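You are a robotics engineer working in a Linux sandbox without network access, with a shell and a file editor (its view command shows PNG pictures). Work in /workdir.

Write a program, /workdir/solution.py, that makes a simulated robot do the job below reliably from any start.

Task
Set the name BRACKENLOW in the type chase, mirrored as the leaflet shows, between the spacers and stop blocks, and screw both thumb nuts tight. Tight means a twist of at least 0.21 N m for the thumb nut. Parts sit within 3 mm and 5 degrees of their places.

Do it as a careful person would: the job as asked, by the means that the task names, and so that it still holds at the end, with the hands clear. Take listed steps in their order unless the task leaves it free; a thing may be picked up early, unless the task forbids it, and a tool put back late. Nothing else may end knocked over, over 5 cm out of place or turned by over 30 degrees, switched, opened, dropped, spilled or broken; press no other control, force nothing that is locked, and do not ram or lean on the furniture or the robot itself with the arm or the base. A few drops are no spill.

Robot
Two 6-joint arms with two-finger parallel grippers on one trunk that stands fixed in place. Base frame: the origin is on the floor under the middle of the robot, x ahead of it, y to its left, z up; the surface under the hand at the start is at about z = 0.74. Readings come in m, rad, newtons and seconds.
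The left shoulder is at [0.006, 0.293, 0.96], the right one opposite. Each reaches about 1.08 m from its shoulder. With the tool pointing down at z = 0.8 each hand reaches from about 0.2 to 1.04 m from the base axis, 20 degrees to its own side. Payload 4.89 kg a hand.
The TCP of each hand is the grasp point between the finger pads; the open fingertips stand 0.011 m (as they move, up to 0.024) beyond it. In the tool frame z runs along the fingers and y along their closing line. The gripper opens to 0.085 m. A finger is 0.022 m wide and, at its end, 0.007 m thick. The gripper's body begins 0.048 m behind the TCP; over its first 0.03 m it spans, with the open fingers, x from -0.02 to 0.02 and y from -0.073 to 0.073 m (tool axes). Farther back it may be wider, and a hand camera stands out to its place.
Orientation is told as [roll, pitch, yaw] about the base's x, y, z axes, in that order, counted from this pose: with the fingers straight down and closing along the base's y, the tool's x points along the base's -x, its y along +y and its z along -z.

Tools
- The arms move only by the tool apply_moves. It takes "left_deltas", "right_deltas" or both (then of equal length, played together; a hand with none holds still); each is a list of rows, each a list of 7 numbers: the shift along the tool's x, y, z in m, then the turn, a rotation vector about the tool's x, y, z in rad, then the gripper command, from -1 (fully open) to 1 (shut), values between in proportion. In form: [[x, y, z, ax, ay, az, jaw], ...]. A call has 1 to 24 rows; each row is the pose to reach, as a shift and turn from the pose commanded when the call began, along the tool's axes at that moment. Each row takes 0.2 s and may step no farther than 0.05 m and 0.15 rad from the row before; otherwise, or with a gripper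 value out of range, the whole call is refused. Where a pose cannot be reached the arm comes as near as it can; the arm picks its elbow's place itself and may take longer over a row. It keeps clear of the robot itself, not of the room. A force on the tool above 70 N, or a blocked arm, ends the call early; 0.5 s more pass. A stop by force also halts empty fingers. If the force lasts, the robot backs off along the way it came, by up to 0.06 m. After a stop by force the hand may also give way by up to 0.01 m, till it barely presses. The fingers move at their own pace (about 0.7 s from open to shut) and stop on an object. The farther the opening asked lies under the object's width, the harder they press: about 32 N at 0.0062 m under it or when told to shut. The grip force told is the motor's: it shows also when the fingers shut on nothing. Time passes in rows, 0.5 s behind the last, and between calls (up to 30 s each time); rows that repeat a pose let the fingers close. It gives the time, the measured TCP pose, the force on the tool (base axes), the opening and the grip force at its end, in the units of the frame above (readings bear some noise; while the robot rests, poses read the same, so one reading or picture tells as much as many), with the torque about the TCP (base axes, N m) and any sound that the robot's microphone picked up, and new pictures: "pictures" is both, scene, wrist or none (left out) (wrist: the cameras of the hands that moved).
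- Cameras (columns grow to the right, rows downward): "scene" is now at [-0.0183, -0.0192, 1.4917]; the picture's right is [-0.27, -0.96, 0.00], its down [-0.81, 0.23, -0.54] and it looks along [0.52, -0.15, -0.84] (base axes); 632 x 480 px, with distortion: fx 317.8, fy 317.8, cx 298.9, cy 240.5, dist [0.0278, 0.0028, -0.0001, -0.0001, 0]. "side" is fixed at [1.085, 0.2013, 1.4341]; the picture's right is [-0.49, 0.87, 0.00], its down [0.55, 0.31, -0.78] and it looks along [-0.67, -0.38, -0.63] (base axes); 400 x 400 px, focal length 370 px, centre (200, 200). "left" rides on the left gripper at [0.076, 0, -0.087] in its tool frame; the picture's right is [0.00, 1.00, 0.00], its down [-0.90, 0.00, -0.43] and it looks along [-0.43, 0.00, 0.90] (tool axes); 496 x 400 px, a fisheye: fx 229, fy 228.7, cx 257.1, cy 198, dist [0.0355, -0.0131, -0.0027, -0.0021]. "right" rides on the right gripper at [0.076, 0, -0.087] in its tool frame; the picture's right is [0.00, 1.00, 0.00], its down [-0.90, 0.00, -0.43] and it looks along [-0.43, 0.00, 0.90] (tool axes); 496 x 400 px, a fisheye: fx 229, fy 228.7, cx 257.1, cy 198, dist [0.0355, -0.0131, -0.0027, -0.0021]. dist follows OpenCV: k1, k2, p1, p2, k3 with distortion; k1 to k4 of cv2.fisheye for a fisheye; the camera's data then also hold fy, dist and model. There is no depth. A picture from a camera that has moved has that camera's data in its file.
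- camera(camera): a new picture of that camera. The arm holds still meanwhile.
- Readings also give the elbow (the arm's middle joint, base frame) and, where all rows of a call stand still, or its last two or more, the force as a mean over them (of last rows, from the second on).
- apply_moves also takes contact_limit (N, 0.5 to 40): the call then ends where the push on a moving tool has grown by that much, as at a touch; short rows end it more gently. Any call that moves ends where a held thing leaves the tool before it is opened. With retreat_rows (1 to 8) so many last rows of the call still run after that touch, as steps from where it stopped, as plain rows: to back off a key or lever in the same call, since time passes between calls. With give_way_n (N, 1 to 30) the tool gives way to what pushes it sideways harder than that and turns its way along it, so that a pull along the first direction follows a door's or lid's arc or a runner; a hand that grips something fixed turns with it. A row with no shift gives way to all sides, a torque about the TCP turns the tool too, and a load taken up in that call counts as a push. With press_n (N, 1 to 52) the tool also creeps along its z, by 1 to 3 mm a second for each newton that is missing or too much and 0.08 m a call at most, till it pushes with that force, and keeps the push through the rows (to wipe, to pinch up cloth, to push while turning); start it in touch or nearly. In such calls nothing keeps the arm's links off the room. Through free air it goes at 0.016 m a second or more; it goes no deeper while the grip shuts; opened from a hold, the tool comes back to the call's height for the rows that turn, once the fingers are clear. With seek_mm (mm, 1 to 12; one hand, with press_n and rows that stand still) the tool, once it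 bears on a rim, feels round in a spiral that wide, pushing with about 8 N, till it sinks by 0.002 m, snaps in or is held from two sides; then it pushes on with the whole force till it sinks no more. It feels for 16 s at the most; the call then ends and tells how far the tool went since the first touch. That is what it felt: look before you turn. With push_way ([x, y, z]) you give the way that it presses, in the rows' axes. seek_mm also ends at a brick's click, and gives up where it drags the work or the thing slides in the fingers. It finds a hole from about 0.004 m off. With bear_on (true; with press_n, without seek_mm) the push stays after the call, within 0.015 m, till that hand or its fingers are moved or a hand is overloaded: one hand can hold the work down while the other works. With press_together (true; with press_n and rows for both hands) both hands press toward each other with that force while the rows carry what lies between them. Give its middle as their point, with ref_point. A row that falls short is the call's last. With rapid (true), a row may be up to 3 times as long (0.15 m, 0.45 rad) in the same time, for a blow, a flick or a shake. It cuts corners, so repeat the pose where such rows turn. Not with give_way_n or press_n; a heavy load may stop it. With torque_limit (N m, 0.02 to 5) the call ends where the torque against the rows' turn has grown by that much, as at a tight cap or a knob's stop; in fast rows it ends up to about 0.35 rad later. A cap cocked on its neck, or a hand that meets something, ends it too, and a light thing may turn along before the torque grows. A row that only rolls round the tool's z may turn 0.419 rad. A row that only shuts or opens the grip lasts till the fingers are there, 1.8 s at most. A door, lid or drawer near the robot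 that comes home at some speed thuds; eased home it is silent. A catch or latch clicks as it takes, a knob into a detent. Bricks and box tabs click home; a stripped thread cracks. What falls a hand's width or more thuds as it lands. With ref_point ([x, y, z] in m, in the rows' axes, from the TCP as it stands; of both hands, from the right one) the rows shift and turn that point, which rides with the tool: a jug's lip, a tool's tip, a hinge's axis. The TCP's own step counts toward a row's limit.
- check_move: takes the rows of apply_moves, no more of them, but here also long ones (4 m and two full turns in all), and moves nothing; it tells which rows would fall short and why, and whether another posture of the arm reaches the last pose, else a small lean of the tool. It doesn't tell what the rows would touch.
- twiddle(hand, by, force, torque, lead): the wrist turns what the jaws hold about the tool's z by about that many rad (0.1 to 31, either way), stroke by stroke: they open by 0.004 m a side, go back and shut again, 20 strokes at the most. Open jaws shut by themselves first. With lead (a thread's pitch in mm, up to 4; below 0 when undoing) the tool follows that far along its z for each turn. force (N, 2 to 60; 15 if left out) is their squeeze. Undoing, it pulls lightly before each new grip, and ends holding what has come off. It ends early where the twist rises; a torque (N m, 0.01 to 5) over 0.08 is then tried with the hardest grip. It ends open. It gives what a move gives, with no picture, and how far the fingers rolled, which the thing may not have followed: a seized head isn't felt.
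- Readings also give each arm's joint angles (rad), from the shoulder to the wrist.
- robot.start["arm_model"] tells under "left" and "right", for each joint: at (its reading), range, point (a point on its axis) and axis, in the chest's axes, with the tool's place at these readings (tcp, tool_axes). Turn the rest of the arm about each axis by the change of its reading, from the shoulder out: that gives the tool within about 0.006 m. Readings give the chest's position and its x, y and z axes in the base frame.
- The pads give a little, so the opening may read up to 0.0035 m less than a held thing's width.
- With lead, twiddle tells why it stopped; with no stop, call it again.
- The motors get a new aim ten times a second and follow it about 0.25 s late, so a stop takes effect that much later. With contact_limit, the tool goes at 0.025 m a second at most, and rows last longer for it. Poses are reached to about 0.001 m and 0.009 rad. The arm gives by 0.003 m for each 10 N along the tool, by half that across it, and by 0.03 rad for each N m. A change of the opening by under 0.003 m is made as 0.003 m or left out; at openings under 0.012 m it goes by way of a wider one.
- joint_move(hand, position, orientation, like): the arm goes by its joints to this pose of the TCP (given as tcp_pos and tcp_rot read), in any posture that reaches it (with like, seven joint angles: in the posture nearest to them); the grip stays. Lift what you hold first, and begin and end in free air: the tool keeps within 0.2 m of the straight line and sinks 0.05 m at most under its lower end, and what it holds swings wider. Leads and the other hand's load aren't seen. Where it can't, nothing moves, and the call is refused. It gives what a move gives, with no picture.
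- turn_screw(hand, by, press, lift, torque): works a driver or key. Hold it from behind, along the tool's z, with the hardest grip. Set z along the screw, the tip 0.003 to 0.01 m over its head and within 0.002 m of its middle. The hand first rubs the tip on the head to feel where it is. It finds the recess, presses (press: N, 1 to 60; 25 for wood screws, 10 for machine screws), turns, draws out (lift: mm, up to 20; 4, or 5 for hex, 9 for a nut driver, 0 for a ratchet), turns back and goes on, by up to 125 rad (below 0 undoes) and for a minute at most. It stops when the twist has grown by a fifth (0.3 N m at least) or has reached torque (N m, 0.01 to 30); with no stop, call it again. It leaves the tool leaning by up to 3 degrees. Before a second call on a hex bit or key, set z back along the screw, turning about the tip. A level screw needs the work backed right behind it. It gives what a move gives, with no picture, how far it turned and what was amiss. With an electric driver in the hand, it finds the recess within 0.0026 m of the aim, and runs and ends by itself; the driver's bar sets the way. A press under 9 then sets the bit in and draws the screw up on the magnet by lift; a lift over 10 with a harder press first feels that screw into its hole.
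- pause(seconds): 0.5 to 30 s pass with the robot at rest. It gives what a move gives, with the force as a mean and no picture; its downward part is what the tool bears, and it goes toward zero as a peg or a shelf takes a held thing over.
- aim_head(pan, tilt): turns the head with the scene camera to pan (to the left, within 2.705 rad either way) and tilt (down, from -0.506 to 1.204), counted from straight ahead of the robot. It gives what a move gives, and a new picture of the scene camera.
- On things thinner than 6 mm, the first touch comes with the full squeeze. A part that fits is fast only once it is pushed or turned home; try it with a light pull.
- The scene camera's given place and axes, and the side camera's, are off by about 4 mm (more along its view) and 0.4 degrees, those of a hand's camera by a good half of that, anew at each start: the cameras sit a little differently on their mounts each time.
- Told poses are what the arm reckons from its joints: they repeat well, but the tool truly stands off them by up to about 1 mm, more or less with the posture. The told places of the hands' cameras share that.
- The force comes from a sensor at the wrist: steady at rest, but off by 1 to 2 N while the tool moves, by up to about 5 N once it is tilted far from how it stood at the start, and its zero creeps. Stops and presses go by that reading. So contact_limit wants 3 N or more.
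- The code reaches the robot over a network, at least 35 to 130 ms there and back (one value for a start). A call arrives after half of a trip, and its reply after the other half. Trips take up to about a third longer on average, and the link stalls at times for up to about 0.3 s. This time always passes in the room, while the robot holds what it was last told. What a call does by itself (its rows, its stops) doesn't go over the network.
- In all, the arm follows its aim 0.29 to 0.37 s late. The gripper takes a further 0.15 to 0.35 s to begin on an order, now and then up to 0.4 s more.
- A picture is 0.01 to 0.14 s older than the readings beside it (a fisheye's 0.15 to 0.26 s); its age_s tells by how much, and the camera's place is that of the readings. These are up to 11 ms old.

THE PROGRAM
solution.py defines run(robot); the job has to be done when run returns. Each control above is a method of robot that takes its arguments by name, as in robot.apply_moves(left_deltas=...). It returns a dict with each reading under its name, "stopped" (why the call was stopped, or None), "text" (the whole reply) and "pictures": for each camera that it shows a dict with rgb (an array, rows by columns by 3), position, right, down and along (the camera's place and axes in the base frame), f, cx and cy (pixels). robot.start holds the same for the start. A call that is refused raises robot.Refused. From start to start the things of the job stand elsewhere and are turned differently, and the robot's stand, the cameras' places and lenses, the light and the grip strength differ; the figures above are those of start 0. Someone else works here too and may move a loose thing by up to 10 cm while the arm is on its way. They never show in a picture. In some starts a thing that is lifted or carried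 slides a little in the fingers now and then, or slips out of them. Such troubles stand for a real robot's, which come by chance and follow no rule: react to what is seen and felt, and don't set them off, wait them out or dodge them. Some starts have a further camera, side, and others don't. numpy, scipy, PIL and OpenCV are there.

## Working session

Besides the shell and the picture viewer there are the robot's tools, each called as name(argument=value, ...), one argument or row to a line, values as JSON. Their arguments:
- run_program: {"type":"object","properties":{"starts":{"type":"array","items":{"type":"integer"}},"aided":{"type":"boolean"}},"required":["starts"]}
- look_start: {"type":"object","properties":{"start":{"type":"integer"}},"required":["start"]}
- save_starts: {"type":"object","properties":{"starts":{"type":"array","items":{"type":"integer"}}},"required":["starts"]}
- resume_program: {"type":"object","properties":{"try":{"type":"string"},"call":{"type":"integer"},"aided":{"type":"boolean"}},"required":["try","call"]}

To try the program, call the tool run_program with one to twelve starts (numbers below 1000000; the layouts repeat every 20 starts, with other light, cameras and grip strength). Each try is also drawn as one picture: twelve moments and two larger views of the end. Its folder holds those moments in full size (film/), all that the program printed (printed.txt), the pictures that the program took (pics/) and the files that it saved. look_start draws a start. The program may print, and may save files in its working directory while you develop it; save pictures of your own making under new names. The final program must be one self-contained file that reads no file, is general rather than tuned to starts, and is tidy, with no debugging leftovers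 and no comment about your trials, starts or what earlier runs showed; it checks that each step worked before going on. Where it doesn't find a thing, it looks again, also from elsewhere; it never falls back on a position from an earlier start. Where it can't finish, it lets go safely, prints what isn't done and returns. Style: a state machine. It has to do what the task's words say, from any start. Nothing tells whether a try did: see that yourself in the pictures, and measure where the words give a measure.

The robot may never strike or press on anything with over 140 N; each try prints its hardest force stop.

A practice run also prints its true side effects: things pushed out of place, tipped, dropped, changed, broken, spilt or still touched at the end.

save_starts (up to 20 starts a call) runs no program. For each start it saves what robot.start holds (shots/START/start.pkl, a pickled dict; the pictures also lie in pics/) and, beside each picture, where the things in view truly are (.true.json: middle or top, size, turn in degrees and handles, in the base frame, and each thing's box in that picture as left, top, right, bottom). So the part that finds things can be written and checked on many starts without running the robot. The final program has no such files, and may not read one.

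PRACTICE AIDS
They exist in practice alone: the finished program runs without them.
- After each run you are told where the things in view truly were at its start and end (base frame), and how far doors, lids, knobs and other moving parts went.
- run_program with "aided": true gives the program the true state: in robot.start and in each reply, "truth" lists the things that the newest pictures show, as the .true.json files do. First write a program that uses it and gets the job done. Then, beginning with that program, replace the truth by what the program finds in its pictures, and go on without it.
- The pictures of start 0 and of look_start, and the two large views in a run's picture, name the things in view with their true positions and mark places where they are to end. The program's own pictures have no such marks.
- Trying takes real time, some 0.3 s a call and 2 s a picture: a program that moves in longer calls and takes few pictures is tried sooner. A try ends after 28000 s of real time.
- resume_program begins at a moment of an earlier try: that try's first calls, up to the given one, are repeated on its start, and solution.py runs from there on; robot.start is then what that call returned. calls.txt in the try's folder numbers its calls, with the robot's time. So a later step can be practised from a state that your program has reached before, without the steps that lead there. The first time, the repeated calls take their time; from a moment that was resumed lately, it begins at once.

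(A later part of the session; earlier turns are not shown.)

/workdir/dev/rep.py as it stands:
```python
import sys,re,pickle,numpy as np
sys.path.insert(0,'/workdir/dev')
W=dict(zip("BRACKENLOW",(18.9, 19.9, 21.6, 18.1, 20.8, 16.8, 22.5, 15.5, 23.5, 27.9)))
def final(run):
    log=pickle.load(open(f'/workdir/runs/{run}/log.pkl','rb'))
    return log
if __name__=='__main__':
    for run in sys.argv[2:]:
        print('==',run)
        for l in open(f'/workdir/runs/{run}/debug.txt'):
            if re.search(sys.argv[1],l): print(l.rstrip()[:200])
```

run_program(
  starts=[8,28,22,23,18,26],
  aided=true,
)

```text
start 8: the program ran to its end; ended at 1771 s after 649 calls; force stops 0; side effects: none; picture: runs/024_start8/film.png
truly, at the start (base frame, m): type chase middle [0.445, -0.348, 0.765], turned -180.0 degrees; brass letter w middle [0.444, -0.163, 0.755], turned 160.0 degrees; brass letter o middle [0.575, -0.228, 0.755], turned 165.0 degrees; brass letter l middle [0.557, -0.145, 0.755], turned -169.0 degrees; brass letter n middle [0.353, -0.142, 0.755], turned 152.0 degrees; brass letter e middle [0.291, -0.18, 0.755], turned 160.0 degrees; brass letter k middle [0.643, -0.204, 0.755], turned -153.0 degrees; brass letter c middle [0.631, -0.133, 0.755], turned 170.0 degrees; brass letter a middle [0.255, -0.266, 0.755], turned 93.0 degrees; brass letter r middle [0.502, -0.136, 0.755], turned 172.0 degrees; brass letter b middle [0.51, -0.195, 0.755], turned 161.0 degrees; silver spacer middle [0.379, -0.197, 0.753], turned 169.0 degrees; black stop block middle [0.573, -0.343, 0.755], turned -165.0 degrees; silver spacer middle [0.336, -0.228, 0.753], turned -164.0 degrees; black stop block middle [0.337, -0.371, 0.755], turned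 -147.0 degrees; thumb nut middle [0.634, -0.323, 0.75], turned 172.0 degrees
truly, at the end (base frame, m): type chase middle [0.445, -0.348, 0.765], turned 180.0 degrees; brass letter w middle [0.537, -0.294, 0.763], turned -180.0 degrees; brass letter o middle [0.511, -0.294, 0.763], turned -180.0 degrees; brass letter l middle [0.491, -0.294, 0.763], turned -180.0 degrees; brass letter n middle [0.471, -0.295, 0.763], turned -180.0 degrees; brass letter e middle [0.451, -0.295, 0.763], turned -180.0 degrees; brass letter k middle [0.432, -0.295, 0.763], turned -180.0 degrees; brass letter c middle [0.412, -0.294, 0.763], turned 179.0 degrees; brass letter a middle [0.392, -0.295, 0.763], turned 180.0 degrees; brass letter r middle [0.371, -0.294, 0.763], turned 180.0 degrees; brass letter b middle [0.352, -0.294, 0.763], turned -180.0 degrees; silver spacer middle [0.557, -0.295, 0.761], turned -180.0 degrees; black stop block middle [0.579, -0.294, 0.763], turned -180.0 degrees; silver spacer middle [0.336, -0.294, 0.761], turned 179.0 degrees; black stop block middle [0.312, -0.295, 0.763], turned 0.0 degrees; thumb nut middle [0.578, -0.295, 0.782], turned -140.0 degrees
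carry: INJECT drop block at [136.  14.]
set_aside: the part has slipped out of the right hand
carry: INJECT drop O at [66.  0.]
carry: INJECT drop A at [-99.  13.]
carry: INJECT drop B at [-29.  26.]
The name is set and locked.
cpu 91.8

start 28: the program ran to its end; ended at 1967 s after 748 calls; force stops 0; side effects: none; picture: runs/024_start28/film.png
truly, at the start (base frame, m): type chase middle [0.445, -0.348, 0.765], turned -180.0 degrees; brass letter w middle [0.444, -0.163, 0.755], turned 160.0 degrees; brass letter o middle [0.575, -0.228, 0.755], turned 165.0 degrees; brass letter l middle [0.557, -0.145, 0.755], turned -169.0 degrees; brass letter n middle [0.353, -0.142, 0.755], turned 152.0 degrees; brass letter e middle [0.291, -0.18, 0.755], turned 160.0 degrees; brass letter k middle [0.643, -0.204, 0.755], turned -153.0 degrees; brass letter c middle [0.631, -0.133, 0.755], turned 170.0 degrees; brass letter a middle [0.255, -0.266, 0.755], turned 93.0 degrees; brass letter r middle [0.502, -0.136, 0.755], turned 172.0 degrees; brass letter b middle [0.51, -0.195, 0.755], turned 161.0 degrees; silver spacer middle [0.379, -0.197, 0.753], turned 169.0 degrees; black stop block middle [0.573, -0.343, 0.755], turned -165.0 degrees; silver spacer middle [0.336, -0.228, 0.753], turned -164.0 degrees; black stop block middle [0.337, -0.371, 0.755], turned -147.0 degrees; thumb nut middle [0.634, -0.323, 0.75], turned 172.0 degrees
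truly, at the end (base frame, m): type chase middle [0.445, -0.347, 0.765], turned 180.0 degrees; brass letter w middle [0.536, -0.295, 0.763], turned 179.0 degrees; brass letter o middle [0.51, -0.294, 0.763], turned 0.0 degrees; brass letter l middle [0.49, -0.294, 0.763], turned 180.0 degrees; brass letter n middle [0.47, -0.294, 0.763], turned 180.0 degrees; brass letter e middle [0.451, -0.295, 0.763], turned 180.0 degrees; brass letter k middle [0.432, -0.294, 0.763], turned 180.0 degrees; brass letter c middle [0.412, -0.294, 0.763], turned 180.0 degrees; brass letter a middle [0.392, -0.294, 0.763], turned 180.0 degrees; brass letter r middle [0.371, -0.294, 0.763], turned 180.0 degrees; brass letter b middle [0.351, -0.293, 0.763], turned 180.0 degrees; silver spacer middle [0.556, -0.295, 0.761], turned 179.0 degrees; black stop block middle [0.578, -0.294, 0.763], turned -1.0 degrees; silver spacer middle [0.334, -0.294, 0.761], turned -180.0 degrees; black stop block middle [0.312, -0.293, 0.763], turned 180.0 degrees; thumb nut middle [0.578, -0.295, 0.782], turned -139.0 degrees
carry: INJECT drop block at [-113.  -31.]
carry: INJECT drop O at [67.  0.]
carry: INJECT drop E at [17. -0.]
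carry: INJECT drop C at [66. 63.]
The name is set and locked.
cpu 130.4

start 22: the program ran to its end; ended at 1512 s after 588 calls; force stops 0; side effects: none; picture: runs/024_start22/film.png
truly, at the start (base frame, m): type chase middle [0.464, -0.232, 0.765], turned -177.0 degrees; brass letter w middle [0.363, -0.11, 0.755], turned 180.0 degrees; brass letter o middle [0.569, -0.108, 0.755], turned 178.0 degrees; brass letter l middle [0.601, -0.064, 0.755], turned 53.0 degrees; brass letter n middle [0.251, -0.144, 0.755], turned -166.0 degrees; brass letter e middle [0.36, -0.05, 0.755], turned -163.0 degrees; brass letter k middle [0.649, -0.098, 0.755], turned -146.0 degrees; brass letter c middle [0.644, -0.043, 0.755], turned 169.0 degrees; brass letter a middle [0.28, -0.028, 0.755], turned -167.0 degrees; brass letter r middle [0.534, -0.04, 0.755], turned 163.0 degrees; brass letter b middle [0.472, -0.061, 0.755], turned -174.0 degrees; silver spacer middle [0.477, -0.109, 0.753], turned 149.0 degrees; black stop block middle [0.639, -0.174, 0.755], turned -172.0 degrees; silver spacer middle [0.422, -0.07, 0.753], turned -151.0 degrees; black stop block middle [0.28, -0.208, 0.755], turned -173.0 degrees; thumb nut middle [0.66, -0.268, 0.75], turned 159.0 degrees
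truly, at the end (base frame, m): type chase middle [0.464, -0.232, 0.765], turned -177.0 degrees; brass letter w middle [0.552, -0.174, 0.763], turned -176.0 degrees; brass letter o middle [0.527, -0.176, 0.763], turned -177.0 degrees; brass letter l middle [0.507, -0.177, 0.763], turned -177.0 degrees; brass letter n middle [0.488, -0.178, 0.763], turned -177.0 degrees; brass letter e middle [0.468, -0.179, 0.763], turned -177.0 degrees; brass letter k middle [0.449, -0.179, 0.763], turned -177.0 degrees; brass letter c middle [0.429, -0.181, 0.763], turned -177.0 degrees; brass letter a middle [0.409, -0.181, 0.763], turned -177.0 degrees; brass letter r middle [0.388, -0.182, 0.763], turned -177.0 degrees; brass letter b middle [0.367, -0.184, 0.763], turned -177.0 degrees; silver spacer middle [0.572, -0.173, 0.761], turned -176.0 degrees; black stop block middle [0.595, -0.172, 0.763], turned -177.0 degrees; silver spacer middle [0.35, -0.185, 0.761], turned -176.0 degrees; black stop block middle [0.328, -0.185, 0.763], turned -177.0 degrees; thumb nut middle [0.594, -0.172, 0.782], turned -110.0 degrees
carry: INJECT drop block at [134.  -0.]
carry: INJECT drop L at [66.  0.]
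carry: INJECT drop N at [16.  6.]
carry: INJECT drop E at [-32.  59.]
insert: the spacer does not go into the chase
insert: the spacer does not go into the chase
carry: the nut has slid in the fingers
The name is set and locked.
cpu 74.8

start 23: the program ran to its end; ended at 2094 s after 784 calls; force stops 0; side effects: none; picture: runs/024_start23/film.png
truly, at the start (base frame, m): type chase middle [0.441, -0.338, 0.765], turned 179.0 degrees; brass letter w middle [0.361, -0.206, 0.755], turned -144.0 degrees; brass letter o middle [0.578, -0.19, 0.755], turned -155.0 degrees; brass letter l middle [0.577, -0.143, 0.755], turned -176.0 degrees; brass letter n middle [0.362, -0.131, 0.755], turned 171.0 degrees; brass letter e middle [0.315, -0.19, 0.755], turned -177.0 degrees; brass letter k middle [0.635, -0.266, 0.755], turned -154.0 degrees; brass letter c middle [0.62, -0.145, 0.755], turned -178.0 degrees; brass letter a middle [0.264, -0.187, 0.755], turned 170.0 degrees; brass letter r middle [0.526, -0.131, 0.755], turned -38.0 degrees; brass letter b middle [0.535, -0.224, 0.755], turned -176.0 degrees; silver spacer middle [0.494, -0.196, 0.753], turned 98.0 degrees; black stop block middle [0.512, -0.345, 0.755], turned -150.0 degrees; silver spacer middle [0.45, -0.205, 0.753], turned -166.0 degrees; black stop block middle [0.393, -0.33, 0.755], turned 150.0 degrees; thumb nut middle [0.652, -0.34, 0.75], turned 131.0 degrees
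truly, at the end (base frame, m): type chase middle [0.441, -0.337, 0.765], turned 179.0 degrees; brass letter w middle [0.533, -0.286, 0.763], turned 178.0 degrees; brass letter o middle [0.507, -0.286, 0.763], turned 178.0 degrees; brass letter l middle [0.488, -0.286, 0.763], turned 179.0 degrees; brass letter n middle [0.468, -0.285, 0.763], turned 178.0 degrees; brass letter e middle [0.448, -0.284, 0.763], turned 178.0 degrees; brass letter k middle [0.429, -0.284, 0.763], turned 178.0 degrees; brass letter c middle [0.41, -0.284, 0.763], turned 179.0 degrees; brass letter a middle [0.39, -0.283, 0.763], turned 179.0 degrees; brass letter r middle [0.369, -0.283, 0.763], turned 179.0 degrees; brass letter b middle [0.349, -0.282, 0.763], turned 179.0 degrees; silver spacer middle [0.332, -0.282, 0.761], turned 179.0 degrees; black stop block middle [0.575, -0.288, 0.763], turned -2.0 degrees; silver spacer middle [0.553, -0.287, 0.761], turned 178.0 degrees; black stop block middle [0.309, -0.281, 0.763], turned 179.0 degrees; thumb nut middle [0.575, -0.288, 0.782], turned 180.0 degrees
carry: INJECT drop block at [140.   0.]
carry: INJECT drop spacer at [80. 35.]
carry: INJECT drop L at [64. 32.]
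carry: the R has slid in the fingers
carry: INJECT drop spacer at [-93.   0.]
The name is set and locked.
cpu 104.2

start 18: the program ran to its end; ended at 1698 s after 643 calls; force stops 0; side effects: none; picture: runs/024_start18/film.png
truly, at the start (base frame, m): type chase middle [0.452, -0.239, 0.765], turned 179.0 degrees; brass letter w middle [0.45, -0.034, 0.755], turned 167.0 degrees; brass letter o middle [0.574, -0.094, 0.755], turned 167.0 degrees; brass letter l middle [0.58, -0.023, 0.755], turned 147.0 degrees; brass letter n middle [0.262, -0.109, 0.755], turned -175.0 degrees; brass letter e middle [0.32, -0.105, 0.755], turned -134.0 degrees; brass letter k middle [0.643, -0.157, 0.755], turned -155.0 degrees; brass letter c middle [0.642, -0.104, 0.755], turned -177.0 degrees; brass letter a middle [0.381, -0.025, 0.755], turned -166.0 degrees; brass letter r middle [0.53, -0.057, 0.755], turned 103.0 degrees; brass letter b middle [0.508, -0.123, 0.755], turned 144.0 degrees; silver spacer middle [0.462, -0.118, 0.753], turned -166.0 degrees; black stop block middle [0.562, -0.27, 0.755], turned -171.0 degrees; silver spacer middle [0.415, -0.122, 0.753], turned -178.0 degrees; black stop block middle [0.382, -0.289, 0.755], turned -168.0 degrees; thumb nut middle [0.661, -0.293, 0.75], turned -165.0 degrees
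truly, at the end (base frame, m): type chase middle [0.452, -0.239, 0.765], turned 179.0 degrees; brass letter w middle [0.543, -0.188, 0.763], turned 179.0 degrees; brass letter o middle [0.518, -0.188, 0.763], turned 179.0 degrees; brass letter l middle [0.498, -0.187, 0.763], turned 179.0 degrees; brass letter n middle [0.479, -0.187, 0.763], turned 179.0 degrees; brass letter e middle [0.459, -0.186, 0.763], turned 179.0 degrees; brass letter k middle [0.44, -0.186, 0.763], turned 179.0 degrees; brass letter c middle [0.42, -0.185, 0.763], turned 179.0 degrees; brass letter a middle [0.4, -0.185, 0.763], turned 179.0 degrees; brass letter r middle [0.379, -0.185, 0.763], turned 179.0 degrees; brass letter b middle [0.359, -0.184, 0.763], turned 179.0 degrees; silver spacer middle [0.563, -0.188, 0.761], turned -1.0 degrees; black stop block middle [0.585, -0.189, 0.763], turned 179.0 degrees; silver spacer middle [0.342, -0.183, 0.761], turned 179.0 degrees; black stop block middle [0.319, -0.183, 0.763], turned -1.0 degrees; thumb nut middle [0.586, -0.189, 0.782], turned -112.0 degrees
carry: INJECT drop block at [-117.   -0.]
carry: INJECT drop spacer at [60. 29.]
carry: INJECT drop K at [-11.  -1.]
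carry: INJECT drop B at [-76.  -0.]
The name is set and locked.
cpu 80.8

start 26: the program ran to its end; ended at 3183 s after 1119 calls; force stops 0; side effects: none; picture: runs/024_start26/film.png
truly, at the start (base frame, m): type chase middle [0.445, -0.285, 0.765], turned 180.0 degrees; brass letter w middle [0.365, -0.158, 0.755], turned -173.0 degrees; brass letter o middle [0.638, -0.272, 0.755], turned 168.0 degrees; brass letter l middle [0.571, -0.103, 0.755], turned 174.0 degrees; brass letter n middle [0.356, -0.102, 0.755], turned -69.0 degrees; brass letter e middle [0.259, -0.161, 0.755], turned 179.0 degrees; brass letter k middle [0.645, -0.21, 0.755], turned -167.0 degrees; brass letter c middle [0.637, -0.127, 0.755], turned -172.0 degrees; brass letter a middle [0.286, -0.073, 0.755], turned 167.0 degrees; brass letter r middle [0.598, -0.146, 0.755], turned -167.0 degrees; brass letter b middle [0.512, -0.124, 0.755], turned 147.0 degrees; silver spacer middle [0.463, -0.144, 0.753], turned -178.0 degrees; black stop block middle [0.529, -0.342, 0.755], turned -148.0 degrees; silver spacer middle [0.417, -0.111, 0.753], turned 179.0 degrees; black stop block middle [0.333, -0.325, 0.755], turned 161.0 degrees; thumb nut middle [0.635, -0.327, 0.75], turned -178.0 degrees
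truly, at the end (base frame, m): type chase middle [0.445, -0.285, 0.765], turned 180.0 degrees; brass letter w middle [0.536, -0.233, 0.763], turned 180.0 degrees; brass letter o middle [0.51, -0.233, 0.763], turned 180.0 degrees; brass letter l middle [0.49, -0.232, 0.763], turned 180.0 degrees; brass letter n middle [0.471, -0.233, 0.763], turned 180.0 degrees; brass letter e middle [0.451, -0.232, 0.763], turned 180.0 degrees; brass letter k middle [0.431, -0.233, 0.763], turned 179.0 degrees; brass letter c middle [0.412, -0.232, 0.763], turned 179.0 degrees; brass letter a middle [0.392, -0.232, 0.763], turned 179.0 degrees; brass letter r middle [0.371, -0.232, 0.763], turned 180.0 degrees; brass letter b middle [0.351, -0.231, 0.763], turned 180.0 degrees; silver spacer middle [0.556, -0.233, 0.761], turned 180.0 degrees; black stop block middle [0.578, -0.233, 0.763], turned 180.0 degrees; silver spacer middle [0.334, -0.232, 0.761], turned 179.0 degrees; black stop block middle [0.311, -0.232, 0.763], turned 180.0 degrees; thumb nut middle [0.578, -0.233, 0.782], turned 110.0 degrees
pick: the fingers did not close on the O
carry: INJECT drop N at [35.  0.]
carry: INJECT drop E at [ 5. 10.]
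carry: INJECT drop nut at [163. -31.]
carry: INJECT drop nut at [-113.  -34.]
choose: there is no room to take the nut
The name is set and locked.
cpu 360.0
```

```bash
cd /workdir && python dev/rep.py 'PRINT|aside|hunt|stopped at|seek|down|before|held|seat' 024_start22 | cut -c1-170 | awk -F'[# ]' '$2>400' ; python dev/rep.py 'PRINT|aside|hunt|grip' 024_start26 | cut -c1-170 | awk -F'[# ]' '$2>430'
```

```text
#405 before R 0.9450 [-0.3 -0.5 0.0 | 0 0 13]
#405 held 0.6886 [0.2 -0.0 -0.0 | 0 -0 -0]
#408 down [0.2, -0.2, -1.0] [-96.4 -0.2 20.1 | -6 -0 -3142]
#412 seat B 0.9699 [-0.4 0.2 0.0 | 0 0 -14]
#421 before B 0.9034 [-0.1 0.4 0.0 | 0 0 9]
#421 held 0.5922 [-0.9 0.0 0.0 | 0 -0 0]
#424 stopped at 0.0320 [0.7, -0.3, 0.2] [0.02, 0.06, -0.01]
#424 PRINT insert: the spacer does not go into the chase
#430 aside [0.3377, -0.1053, 0.0383] 1.2968 0.0000 [0.0003, 0.0001, -0.0] [0.4, -0.7, 0.0] [336.3 -111.4 9.9 | 0 -0 1299]
#443 seat spacer 0.6930 [0.8 -0.7 0.0 | 0 0 -9]
#443 seat W 0.9681 [-0.9 0.1 0.0 | 0 0 13]
#443 seat O 0.9701 [-1.2 0.3 0.0 | 0 0 98]
#443 seat L 0.9452 [-1.6 -0.0 0.0 | 0 0 34]
#444 seat N 0.9434 [-1.0 0.6 0.0 | 0 0 -26]
#444 seat E 0.9552 [-1.6 0.4 0.0 | 0 0 -7]
#444 seat K 0.9618 [-1.7 -0.5 0.0 | 0 0 26]
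#444 seat C 0.9613 [-1.6 0.1 0.0 | 0 0 23]
#445 seat A 0.9669 [-2.0 -0.9 0.0 | 0 0 2]
#445 seat R 0.9658 [-1.9 -0.8 0.0 | 0 0 5]
#445 seat B 0.9717 [-0.7 0.0 0.0 | 0 0 -26]
#454 before B 0.9054 [0.4 0.5 0.0 | 0 0 4]
#454 held 0.6094 [-0.7 0.0 -0.0 | 0 -0 -0]
#457 stopped at 0.0316 [1.0, 0.5, -0.6] [-0.05, 0.05, -0.01]
#457 PRINT insert: the spacer does not go into the chase
#463 aside [0.3605, -0.2563, 0.0385] 0.8668 0.0000 [-0.0001, 0.0005, -0.0001] [0.7, 0.2, -1.3] [356.1 -260.9 9.9 | 0 -0 869]
#476 seat spacer 0.6892 [0.8 -1.1 0.0 | 0 0 13]
#476 seat W 0.9684 [-1.0 0.7 0.0 | 0 0 11]
#476 seat O 0.9692 [-1.3 0.8 0.0 | 0 0 121]
#476 seat L 0.9494 [-1.7 0.4 0.0 | 0 0 13]
#477 seat N 0.9512 [-1.2 0.8 0.0 | 0 0 -18]
#477 seat E 0.9585 [-1.7 0.7 0.0 | 0 0 -2]
#477 seat K 0.9625 [-1.8 -0.3 0.0 | 0 0 18]
#477 seat C 0.9601 [-1.5 0.3 0.0 | 0 0 -56]
#478 seat A 0.9628 [-2.1 -0.4 0.0 | 0 0 -5]
#478 seat R 0.9587 [-2.0 -0.3 0.0 | 0 0 -3]
#478 seat B 0.9733 [-0.7 0.5 0.0 | 0 0 -32]
#487 before B 0.9267 [0.2 0.4 0.0 | 0 0 2]
#487 held 0.6138 [-0.7 -0.0 0.0 | 0 0 0]
#490 down [0.6, 0.5, -1.1] [-110.1 -0.1 25.5 | -0 -0 -0]
#493 seat spacer 0.7180 [-0.6 -0.2 0.0 | 0 0 12]
#495 seat spacer 0.6858 [0.4 0.9 0.0 | 0 0 -7]
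#495 seat W 0.9682 [-0.6 -1.2 0.0 | 0 0 30]
#495 seat O 0.9707 [-0.9 -1.0 0.0 | 0 0 109]
#495 seat L 0.9492 [-1.3 -1.3 0.0 | 0 0 23]
#496 seat N 0.9451 [-0.6 -0.5 0.0 | 0 0 -20]
#496 seat E 0.9484 [-1.3 -0.6 0.0 | 0 0 -7]
#496 seat K 0.9648 [-1.3 -1.4 0.0 | 0 0 20]
#496 seat C 0.9616 [-1.2 -0.8 0.0 | 0 0 27]
#497 seat A 0.9666 [-1.8 -1.3 0.0 | 0 0 3]
#497 seat R 0.9661 [-1.7 -1.1 0.0 | 0 0 1]
#497 seat B 0.9696 [-0.4 -0.2 0.0 | 0 0 -15]
#497 seat spacer 0.6632 [-0.9 0.7 0.0 | 0 0 -7]
#507 held 0.0694 [1.7 0.0 0.0 | 0 -0 0]
#507 PRINT carry: the nut has slid in the fingers
#512 aside [0.6461, -0.1013, 0.0274] 1.0811 0.0000 [0.0007, 0.0002, 0.0002] [0.5, 0.1, 0.5] [646.7 -101.3 7.5 | -0 -0 -2061]
#523 held 0.6241 [-0.0 0.3 -0.0 | 0 0 0]
#525 nut down 0.0393 [0.3, -0.2, 0.0]
#565 held 0.5810 [-0.0 0.2 -0.0 | 0 0 -0]
#567 nut down 0.0394 [-0.5, -0.1, -0.1]
#584 seat spacer 0.7518 [0.5 0.4 0.0 | 0 0 39]
#584 seat W 0.9744 [-0.6 -0.2 0.0 | 0 0 22]
#584 seat O 0.9701 [-1.1 0.1 0.0 | 0 0 125]
#585 seat L 0.9720 [-1.2 -0.2 0.0 | 0 0 -24]
#585 seat N 0.9593 [-1.4 -0.0 0.0 | 0 0 -5]
#585 seat E 0.9737 [-1.4 0.2 0.0 | 0 0 50]
#585 seat K 0.9794 [-1.5 -0.9 0.0 | 0 0 3]
#586 seat C 0.9707 [-1.2 -0.0 0.0 | 0 0 66]
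#586 seat A 0.9768 [-2.0 -0.8 0.0 | 0 0 9]
#586 seat R 0.9722 [-1.7 -0.7 0.0 | 0 0 -34]
#586 seat B 0.9772 [-0.8 0.0 0.0 | 0 0 -8]
#587 seat spacer 0.6517 [-0.4 -0.4 0.0 | 0 0 22]
#588 PRINT The name is set and locked.
#588 PRINT cpu 74.8000
#450 grip 0.0277 0.0280 [-0.6, 0.3, -0.1] [-0.0001, 0.0002, 0.0001] True 0.0000 0.0000 0.0000
#453 PRINT carry: INJECT drop nut at [163. -31.]
#471 hunt [0.608, -0.2649, 0.0901] nut 0.3341 [578.8 -233.4 39.6 | -2966 -1035 -0]
#479 hunt [0.5781, -0.2326, 0.0] nut 0.3358 [569.3 -231.2 39.6 | -883 -3015 -0]
#487 hunt [0.669, -0.3128, 0.02] nut 0.6407 [668.6 -313.8 7.5 | 0 -0 2366]
#499 grip 0.0257 0.0280 [-0.2, -0.1, -0.5] [-0.0002, 0.0004, 0.0002] True 0.0000 0.0000 0.0000
#543 grip 0.0273 0.0280 [-0.3, -1.0, 0.4] [-0.0004, 0.0004, 0.0003] True 0.0000 0.0000 0.0000
#546 PRINT carry: INJECT drop nut at [-113.  -34.]
#568 hunt [0.3323, -0.2655, 0.0899] nut 0.6041 [331.5 -306.7 7.5 | -875 -3017 -0]
#585 grip 0.0261 0.0280 [-0.2, 0.0, -0.7] [-0.0, 0.0003, 0.0004] False 0.0000 -0.0000 42.4539
#591 aside [0.3413, -0.3095, 0.0264] 0.7015 -0.0000 [-0.0001, -0.0003, -0.0002] [-0.6, -0.1, -0.7] [341.3 -309.7 7.5 | 1080 -2950 0]
#601 hunt [0.3413, -0.3097, 0.0075] nut 0.6042 [341.9 -309.0 7.5 | -2324 -2114 -0]
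#609 grip 0.0257 0.0280 [-0.6, 0.0, -0.3] [0.0001, -0.0, 0.0001] False -0.5000 1.0000 27.7733
#617 aside [0.3786, -0.2999, 0.0278] 1.2208 1.0000 [0.0, 0.0001, -0.0003] [-0.2, 1.3, -0.8] [371.6 -319.2 14.0 | 948 -1355 948]
#628 hunt [0.3716, -0.3192, 0.014] nut 0.4930 [372.2 -317.3 14.0 | 929 -1364 929]
#636 hunt [0.3652, -0.2307, 0.0] nut 0.3540 [333.5 -231.5 37.0 | -266 -2677 -61]
#644 hunt [0.4184, -0.2311, 0.0] nut 0.1980 [438.3 -255.8 25.9 | 865 -3020 0]
#652 hunt [0.312, -0.2302, 0.0] nut 0.3306 [330.7 -230.8 38.4 | 361 -2832 52]
#660 hunt [0.4716, -0.2315, 0.0] nut 0.1949 [448.2 -256.9 26.8 | -3138 -142 -0]
#668 hunt [0.5248, -0.232, 0.0] nut 0.2945 [551.0 -230.2 40.6 | -3141 -64 -1]
#680 hunt [0.2205, -0.4388, 0.02] nut 0.4984 [194.9 -452.4 14.0 | -2211 -22 -2211]
#692 hunt [0.578, -0.2324, 0.0] nut 0.2382 [549.6 -231.4 42.7 | 51 -1300 67]
#700 hunt [0.7185, -0.2723, 0.02] nut 0.3834 [729.8 -292.1 7.5 | 443 -3110 0]
#708 hunt [0.723, -0.3503, 0.02] nut 0.3616 [732.5 -314.4 7.5 | 27 -3141 0]
#716 hunt [0.747, -0.3728, 0.02] nut 0.3419 [736.3 -331.0 15.6 | 35 -885 74]
#724 hunt [0.747, -0.3938, 0.02] nut 0.1469 [778.5 -350.4 15.9 | -62 -1127 -98]
#732 hunt [0.747, -0.4163, 0.02] nut 0.1206 [777.6 -357.2 15.9 | -102 -1134 -160]
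#740 hunt [0.747, -0.2108, 0.02] nut 0.1667 [711.3 -244.0 15.7 | 1137 -387 2259]
#748 hunt [0.747, -0.4388, 0.02] nut 0.3155 [785.7 -496.5 20.6 | -1707 -1778 -725]
#760 hunt [0.747, -0.0503, 0.02] nut 0.3073 [798.1 1.0 14.0 | -1311 -1140 -1311]
#760 PRINT choose: there is no room to take the nut
#781 hunt [0.8101, -0.0579, 0.09] nut 0.2711 [794.4 -4.6 15.6 | -990 -973 -1353]
#789 hunt [0.747, -0.0473, 0.02] nut 0.2615 [758.2 -0.6 14.0 | -1203 -1213 -1203]
#797 hunt [0.747, -0.1988, 0.02] nut 0.1643 [759.2 -177.7 15.6 | 1358 -9 2819]
#805 hunt [0.72, -0.2693, 0.02] nut 0.3851 [730.7 -291.8 7.5 | -429 -3112 -0]
#813 hunt [0.5782, -0.2326, 0.0] nut 0.2466 [550.0 -230.8 43.0 | 29 -1325 38]
#821 hunt [0.7245, -0.3473, 0.02] nut 0.3626 [738.0 -311.8 14.0 | 2217 -9 2217]
#829 hunt [0.525, -0.2322, 0.0] nut 0.2978 [550.7 -232.5 38.6 | 490 -3103 0]
#837 hunt [0.747, -0.3953, 0.02] nut 0.1528 [778.9 -337.0 15.9 | 24 -1078 41]
#845 hunt [0.4718, -0.2318, 0.0] nut 0.1927 [448.5 -256.9 26.8 | -3122 -354 -0]
#853 hunt [0.747, -0.4388, 0.02] nut 0.3127 [783.8 -500.1 14.8 | 525 -563 1434]
#861 hunt [0.4186, -0.2314, 0.0] nut 0.1766 [440.0 -256.8 26.4 | 2033 -2395 0]
#873 hunt [0.3654, -0.231, 0.0] nut 0.3841 [333.7 -229.1 37.0 | 520 -2619 127]
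#885 hunt [0.3735, -0.3188, 0.02] nut 0.4935 [372.0 -317.3 14.0 | 930 -1363 930]
#893 hunt [0.3122, -0.2306, 0.0] nut 0.3335 [330.8 -230.7 38.8 | 324 -2923 33]
#905 hunt [0.2295, -0.4388, 0.02] nut 0.4833 [195.5 -458.4 14.0 | 2195 -57 2195]
#915 grip 0.0148 0.0150 [-1.1, -0.2, -0.4] [-0.001, -0.0001, 0.0001] False 0.0000 0.0000 22.3900
#922 aside [0.3525, -0.3393, 0.0391] -3.1416 0.0000 [-0.0002, 0.0002, 0.0002] [-0.7, -0.3, -0.3] [351.1 -339.2 14.0 | -1212 -1208 -1212]
#932 hunt [0.3511, -0.3392, 0.014] nut 0.5109 [350.7 -339.0 14.0 | -1211 -1208 -1211]
#944 hunt [0.3654, -0.231, 0.0] nut 0.3817 [334.3 -229.6 36.1 | 253 -2642 63]
#956 hunt [0.3122, -0.2306, 0.0] nut 0.3301 [330.8 -231.1 38.7 | 417 -2887 47]
#964 hunt [0.4186, -0.2314, 0.0] nut 0.1839 [439.6 -256.8 25.6 | -3141 -43 -0]
#976 hunt [0.2295, -0.4388, 0.02] nut 0.4842 [194.9 -458.3 14.0 | 2204 -37 2204]
#988 hunt [0.4718, -0.2318, 0.0] nut 0.1914 [448.3 -256.9 26.8 | -3135 -204 -0]
#996 hunt [0.525, -0.2322, 0.0] nut 0.3000 [550.7 -230.7 38.6 | 283 -3129 0]
#1004 hunt [0.5782, -0.2326, 0.0] nut 0.2291 [553.3 -234.2 44.0 | 367 -876 735]
#1012 hunt [0.7245, -0.3473, 0.02] nut 0.3639 [738.1 -310.8 14.0 | 2209 -27 2209]
#1020 hunt [0.72, -0.2693, 0.02] nut 0.3824 [731.2 -292.0 7.5 | -282 -3129 -0]
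#1028 hunt [0.747, -0.3953, 0.02] nut 0.1433 [771.5 -340.2 14.0 | 56 -1570 56]
#1036 hunt [0.747, -0.4388, 0.02] nut 0.3631 [786.5 -502.9 14.9 | -1749 -1827 -673]
#1044 hunt [0.747, -0.1988, 0.02] nut 0.1551 [792.0 -210.3 15.8 | -937 -901 -1404]
#1052 hunt [0.747, -0.0473, 0.02] nut 0.2644 [703.0 -0.8 14.0 | -1167 -1235 -1167]
#1060 grip 0.0261 0.0280 [-0.6, 0.0, -0.4] [0.0004, -0.0, -0.0009] False -0.5000 1.0000 5.7363
#1069 aside [0.3846, -0.3205, 0.0222] 1.9208 1.0000 [0.0005, 0.0003, 0.0076] [-0.5, -0.2, 0.7] [391.9 -338.9 16.1 | 0 -0 1885]
#1081 hunt [0.3919, -0.3389, 0.0161] nut 0.6564 [391.8 -338.5 7.5 | -0 -0 -1032]
#1093 grip 0.0277 0.0280 [-0.6, -0.5, -0.4] [0.0005, -0.001, 0.0009] True 0.0000 0.0000 0.0000
#1119 PRINT The name is set and locked.
#1119 PRINT cpu 360.0000
```

```bash
cd /workdir && grep -l "does not go into" runs/01[5-9]*/debug.txt runs/02*/debug.txt; grep -h "stopped at" runs/01[5-9]*/debug.txt runs/02*/debug.txt | cut -c1-80; for f in runs/01[79]*/debug.txt runs/02[2-4]*/debug.txt; do echo -n "$(basename $(dirname $f)) "; grep -A3 "before B" $f | grep -E "held|down|before" | tail -3 | cut -d' ' -f2- | sed 's/|[^]]*]/]/' | tr '\n' ' '; echo; done
```

```text
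runs/024_start22/debug.txt
#37 stopped at 0.0164 [0.9, 0.2, -1.5] [-0.01, 0.02, 0.0]
#52 stopped at 0.0301 [0.2, -0.3, 0.3] [0.03, -0.01, 0.0]
#52 stopped at 0.0178 [0.5, -0.4, 0.1] [0.03, 0.01, 0.01]
#37 stopped at 0.0176 [-0.3, -0.1, 1.1] [0.02, -0.06, 0.02]
#68 stopped at 0.0298 [0.0, 0.4, 0.3] [-0.03, 0.01, 0.02]
#70 stopped at 0.0179 [0.1, -0.1, 0.7] [-0.04, 0.0, 0.02]
#37 stopped at 0.0177 [0.1, 0.4, 0.3] [-0.07, 0.03, -0.01]
#52 stopped at 0.0301 [0.3, 0.7, 0.8] [-0.05, 0.04, 0.01]
#36 stopped at 0.0300 [0.0, -0.1, -0.9] [0.01, 0.01, 0.01]
#50 stopped at 0.0298 [-0.1, 0.1, 0.7] [-0.02, 0.01, 0.0]
#52 stopped at 0.0179 [-0.1, 0.1, 1.7] [-0.07, -0.03, 0.0]
#83 stopped at 0.0300 [-0.4, 0.3, 0.5] [-0.03, -0.05, 0.01]
#85 stopped at 0.0175 [-0.4, 0.3, 0.6] [-0.01, -0.02, 0.02]
#52 stopped at 0.0177 [0.5, 0.1, 0.5] [0.03, 0.02, 0.02]
#36 stopped at 0.0302 [0.2, 0.2, 0.6] [-0.02, 0.0, 0.01]
#66 stopped at 0.0176 [0.4, -0.2, -1.4] [0.03, -0.05, 0.02]
#102 stopped at 0.0299 [-0.4, -0.6, 1.0] [0.1, -0.04, 0.01]
#104 stopped at 0.0178 [0.0, -0.3, 0.4] [0.05, -0.02, 0.01]
#123 stopped at 0.0301 [-0.4, -0.3, 0.4] [0.06, -0.05, -0.01]
#125 stopped at 0.0177 [0.2, -0.4, -0.1] [0.05, 0.0, 0.0]
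#237 stopped at 0.0163 [0.0, -0.6, -1.4] [0.04, -0.02, 0.01]
#51 stopped at 0.0296 [-0.1, 0.2, -1.5] [-0.03, -0.01, 0.0]
#37 stopped at 0.0299 [0.2, -0.1, -0.2] [0.01, 0.01, 0.01]
#39 stopped at 0.0179 [0.1, -0.6, 0.3] [0.08, 0.02, 0.01]
#70 stopped at 0.0300 [0.3, 0.5, -0.3] [-0.06, 0.01, 0.01]
#36 stopped at 0.0299 [0.0, 0.2, 0.6] [-0.02, 0.06, 0.0]
#38 stopped at 0.0179 [0.3, 0.2, 0.6] [0.0, 0.05, -0.02]
#54 stopped at 0.0177 [0.1, 0.3, -0.1] [-0.06, -0.01, 0.0]
#108 stopped at 0.0298 [1.2, -1.0, 0.4] [0.15, 0.15, 0.01]
#75 stopped at 0.0298 [-0.3, 0.2, 0.4] [-0.05, -0.06, 0.02]
#97 stopped at 0.0299 [-0.3, -0.3, 0.5] [0.06, -0.04, -0.02]
#112 stopped at 0.0300 [0.0, -0.4, 0.0] [0.06, -0.04, 0.01]
#114 stopped at 0.0174 [0.8, -0.6, -1.2] [0.03, 0.05, -0.02]
#65 stopped at 0.0297 [-0.3, -0.2, 0.0] [0.06, -0.05, 0.02]
#176 stopped at 0.0172 [0.6, 1.2, 0.6] [0.0, 0.06, 0.01]
#75 stopped at 0.0169 [0.5, -0.5, -0.8] [0.09, 0.0, 0.01]
#50 stopped at 0.0179 [0.1, 0.0, -0.4] [0.0, 0.0, 0.0]
#50 stopped at 0.0293 [1.0, 0.9, -2.0] [-0.12, 0.1, 0.02]
#147 stopped at 0.0166 [0.5, 0.3, -1.2] [-0.09, 0.1, 0.01]
#65 stopped at 0.0178 [0.5, 0.8, 0.0] [-0.06, 0.01, 0.01]
#35 stopped at 0.0299 [-0.3, 0.4, 0.1] [-0.01, 0.0, 0.0]
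#37 stopped at 0.0178 [0.1, -0.3, -0.2] [0.07, -0.06, 0.0]
#80 stopped at 0.0177 [0.9, 0.2, -0.1] [0.03, 0.03, 0.0]
#139 stopped at 0.0172 [-0.7, 0.2, -1.4] [-0.02, -0.09, 0.01]
#271 stopped at 0.0168 [-0.6, -0.5, -0.7] [-0.06, -0.1, 0.02]
#52 stopped at 0.0300 [0.6, 0.0, 0.9] [0.03, 0.08, 0.0]
#54 stopped at 0.0178 [0.3, -0.3, 1.3] [0.02, 0.15, -0.03]
#89 stopped at 0.0176 [0.9, -0.9, 0.7] [0.1, 0.11, 0.0]
#121 stopped at 0.0178 [1.4, -0.1, -0.3] [0.01, 0.09, 0.01]
#97 stopped at 0.0179 [0.2, 0.4, 0.9] [-0.05, 0.01, 0.01]
#155 stopped at 0.0180 [1.6, 0.6, 0.3] [-0.1, 0.13, 0.01]
#38 stopped at 0.0178 [0.2, -0.2, 1.1] [0.02, -0.04, 0.0]
#54 stopped at 0.0299 [0.2, -0.6, 0.6] [0.1, 0.04, 0.0]
#56 stopped at 0.0179 [0.8, -0.5, 0.6] [0.08, 0.09, 0.0]
#81 stopped at 0.0179 [-0.1, 0.0, 0.5] [-0.03, 0.04, 0.01]
#399 stopped at 0.0174 [0.5, -2.1, 1.1] [0.09, 0.12, 0.02]
#102 stopped at 0.0443 [0.7, 0.1, -2.0] [-0.02, 0.08, 0.0]
#64 stopped at 0.0303 [0.4, -0.3, -1.7] [0.06, 0.04, -0.02]
#66 stopped at 0.0180 [0.5, -0.4, 0.4] [0.07, 0.02, -0.02]
#424 stopped at 0.0320 [0.7, -0.3, 0.2] [0.02, 0.06, -0.01]
#457 stopped at 0.0316 [1.0, 0.5, -0.6] [-0.05, 0.05, -0.01]
#710 stopped at 0.0175 [-0.5, 0.5, -0.4] [-0.07, -0.08, 0.02]
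#36 stopped at 0.0298 [-0.1, 0.0, 0.4] [-0.02, -0.02, 0.01]
#53 stopped at 0.0179 [0.3, 0.4, -0.1] [-0.04, 0.0, 0.01]
#186 stopped at 0.0173 [0.0, -0.1, -1.1] [0.07, 0.0, -0.01]
#143 stopped at 0.0296 [0.9, -0.1, 1.0] [0.01, 0.12, 0.0]
#145 stopped at 0.0177 [0.8, -0.7, 1.1] [0.13, 0.09, 0.01]
#278 stopped at 0.0173 [-0.1, 1.4, -1.0] [-0.22, 0.04, 0.0]
017_start20 before B 0.8265 [0.6 -0.1 0.0 ] held 0.6459 [-0.8 0.0 -0.0 ] down [-0.5, 0.0, 1.5] [-110.1 -0.0 25.5 ] 
017_start23 before B 0.9354 [0.1 0.2 0.0 ] held 0.6000 [-0.4 -0.0 0.0 ] down [-0.2, 0.4, 0.0] [-110.2 -0.1 25.5 ] 
017_start28 before B 0.9076 [-0.1 -0.4 0.0 ] held 0.6539 [-0.9 -0.0 0.0 ] down [0.3, 0.0, -0.1] [-110.3 0.2 25.5 ] 
017_start33 before B 0.9132 [-0.2 0.1 0.0 ] held 0.6159 [-0.5 -0.0 0.0 ] down [0.2, 0.3, 0.1] [-110.4 -0.1 25.5 ] 
017_start35 before B 0.9259 [-0.1 0.4 0.0 ] held 0.6349 [-0.3 -0.0 0.0 ] down [0.1, 0.2, -0.6] [-110.2 -0.1 25.5 ] 
017_start36 before B 0.9209 [0.0 0.3 0.0 ] held 0.6696 [-0.3 0.0 0.0 ] down [0.1, 0.6, -0.3] [-110.4 0.0 25.5 ] 
017_start37 before B 0.8755 [0.0 -0.1 0.0 ] held 0.6443 [-0.6 0.0 0.0 ] down [0.6, -1.0, -0.7] [-109.8 0.2 25.5 ] 
017_start39 before B 0.8818 [-0.2 -0.2 0.0 ] held 0.6520 [-0.8 0.0 0.0 ] down [-0.2, -0.9, 0.0] [-110.2 -0.0 25.6 ] 
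019_start21 before B 0.9191 [0.0 -0.4 0.0 ] held 0.6307 [-0.8 0.0 -0.0 ] down [-0.3, 0.3, -0.9] [-109.9 0.0 25.5 ] 
019_start22 before B 0.8986 [-0.0 0.5 0.0 ] held 0.6145 [-0.8 0.0 -0.0 ] down [0.2, 0.0, -0.4] [-109.9 0.1 25.6 ] 
019_start24 before B 0.9038 [0.1 0.4 0.0 ] held 0.6487 [-0.1 -0.0 0.0 ] down [0.7, 0.7, 0.6] [-110.2 -0.3 25.4 ] 
019_start25 before B 0.8755 [0.3 -0.4 0.0 ] held 0.6053 [-0.7 -0.0 0.0 ] down [0.0, -0.5, 0.0] [-110.1 -0.0 25.5 ] 
019_start26 before B 0.8984 [0.1 -0.3 0.0 ] held 0.6320 [-0.8 -0.0 -0.0 ] down [-0.6, 0.2, -0.4] [-110.1 -0.0 25.5 ] 
019_start27 before B 0.9076 [0.3 -0.3 0.0 ] held 0.6321 [-0.8 0.0 -0.0 ] down [0.5, 1.0, -0.1] [-109.6 -0.0 25.4 ] 
019_start29 before B 0.8840 [-0.0 0.4 0.0 ] held 0.6423 [-1.1 0.0 0.0 ] down [0.0, -0.5, -0.7] [-110.4 0.1 25.5 ] 
019_start30 before B 0.8808 [0.6 0.5 0.0 ] held 0.6479 [0.7 -0.0 -0.0 ] down [0.2, 0.5, -1.4] [-110.4 0.1 25.5 ] 
019_start31 before B 0.8902 [0.1 0.4 0.0 ] held 0.5989 [-0.7 -0.0 0.0 ] down [-0.1, 1.1, -0.8] [-110.0 -0.1 25.5 ] 
019_start43 before B 0.9139 [0.4 0.6 0.0 ] held 0.6571 [-0.4 0.0 0.0 ] 
022_start12 before B 0.9468 [0.1 0.0 0.0 ] held 0.6618 [0.3 -0.0 -0.0 ] down [-0.3, -0.6, -0.2] [-110.1 0.1 25.5 ] 
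022_start16 before B 0.8959 [0.4 -0.5 0.0 ] held 0.6282 [-0.2 -0.0 0.0 ] down [0.8, 0.4, -0.6] [-110.2 -0.0 25.5 ] 
022_start2 before B 0.9153 [-0.1 0.5 0.0 ] held 0.6017 [-0.1 -0.0 -0.0 ] down [0.0, -0.6, -0.2] [-110.0 0.1 25.5 ] 
022_start3 before B 0.9417 [-0.1 -0.2 0.0 ] held 0.6230 [-0.6 0.0 -0.0 ] down [0.6, 0.9, 0.8] [-110.3 -0.2 25.5 ] 
022_start7 before B 0.9473 [0.0 0.4 0.0 ] held 0.6270 [0.5 -0.0 0.0 ] down [0.4, -0.2, 0.4] [-110.2 0.1 25.5 ] 
023_start12 before B 0.9115 [0.1 0.2 0.0 ] held 0.6465 [-0.5 0.0 0.0 ] down [-0.3, -0.3, -0.1] [-110.0 -0.0 25.4 ] 
023_start14 before B 0.8945 [-0.0 -0.3 0.0 ] held 0.6263 [-0.9 0.0 0.0 ] down [1.6, -0.9, 0.2] [-110.1 -0.1 25.4 ] 
023_start16 before B 0.8960 [0.3 0.3 0.0 ] held 0.6274 [0.8 -0.0 0.0 ] down [0.5, 0.0, -0.7] [-110.4 -0.1 25.4 ] 
023_start8 
024_start18 before B 0.9113 [0.0 -0.4 0.0 ] held 0.6469 [-0.6 0.0 0.0 ] down [-0.7, -0.1, -0.4] [-110.5 -0.1 25.4 ] 
024_start22 before B 0.9267 [0.2 0.4 0.0 ] held 0.6138 [-0.7 -0.0 0.0 ] down [0.6, 0.5, -1.1] [-110.1 -0.1 25.5 ] 
024_start23 before B 0.8599 [0.4 -0.3 0.0 ] held 0.5977 [-0.7 -0.0 -0.0 ] 
024_start26 before B 0.8849 [0.2 0.2 0.0 ] held 0.6172 [-0.4 -0.0 0.0 ] down [0.0, 0.0, -0.7] [-110.0 -0.0 25.5 ] 
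024_start28 before B 0.8372 [0.6 -0.3 0.0 ] held 0.6310 [-1.3 -0.0 -0.0 ] down [0.1, 0.0, -1.0] [-109.9 -0.1 25.5 ] 
024_start8 before B 0.9075 [0.4 -0.3 0.0 ] held 0.6552 [-0.8 -0.0 0.0 ] down [0.8, 0.6, 0.0] [-109.7 0.0 25.5 ] 
```

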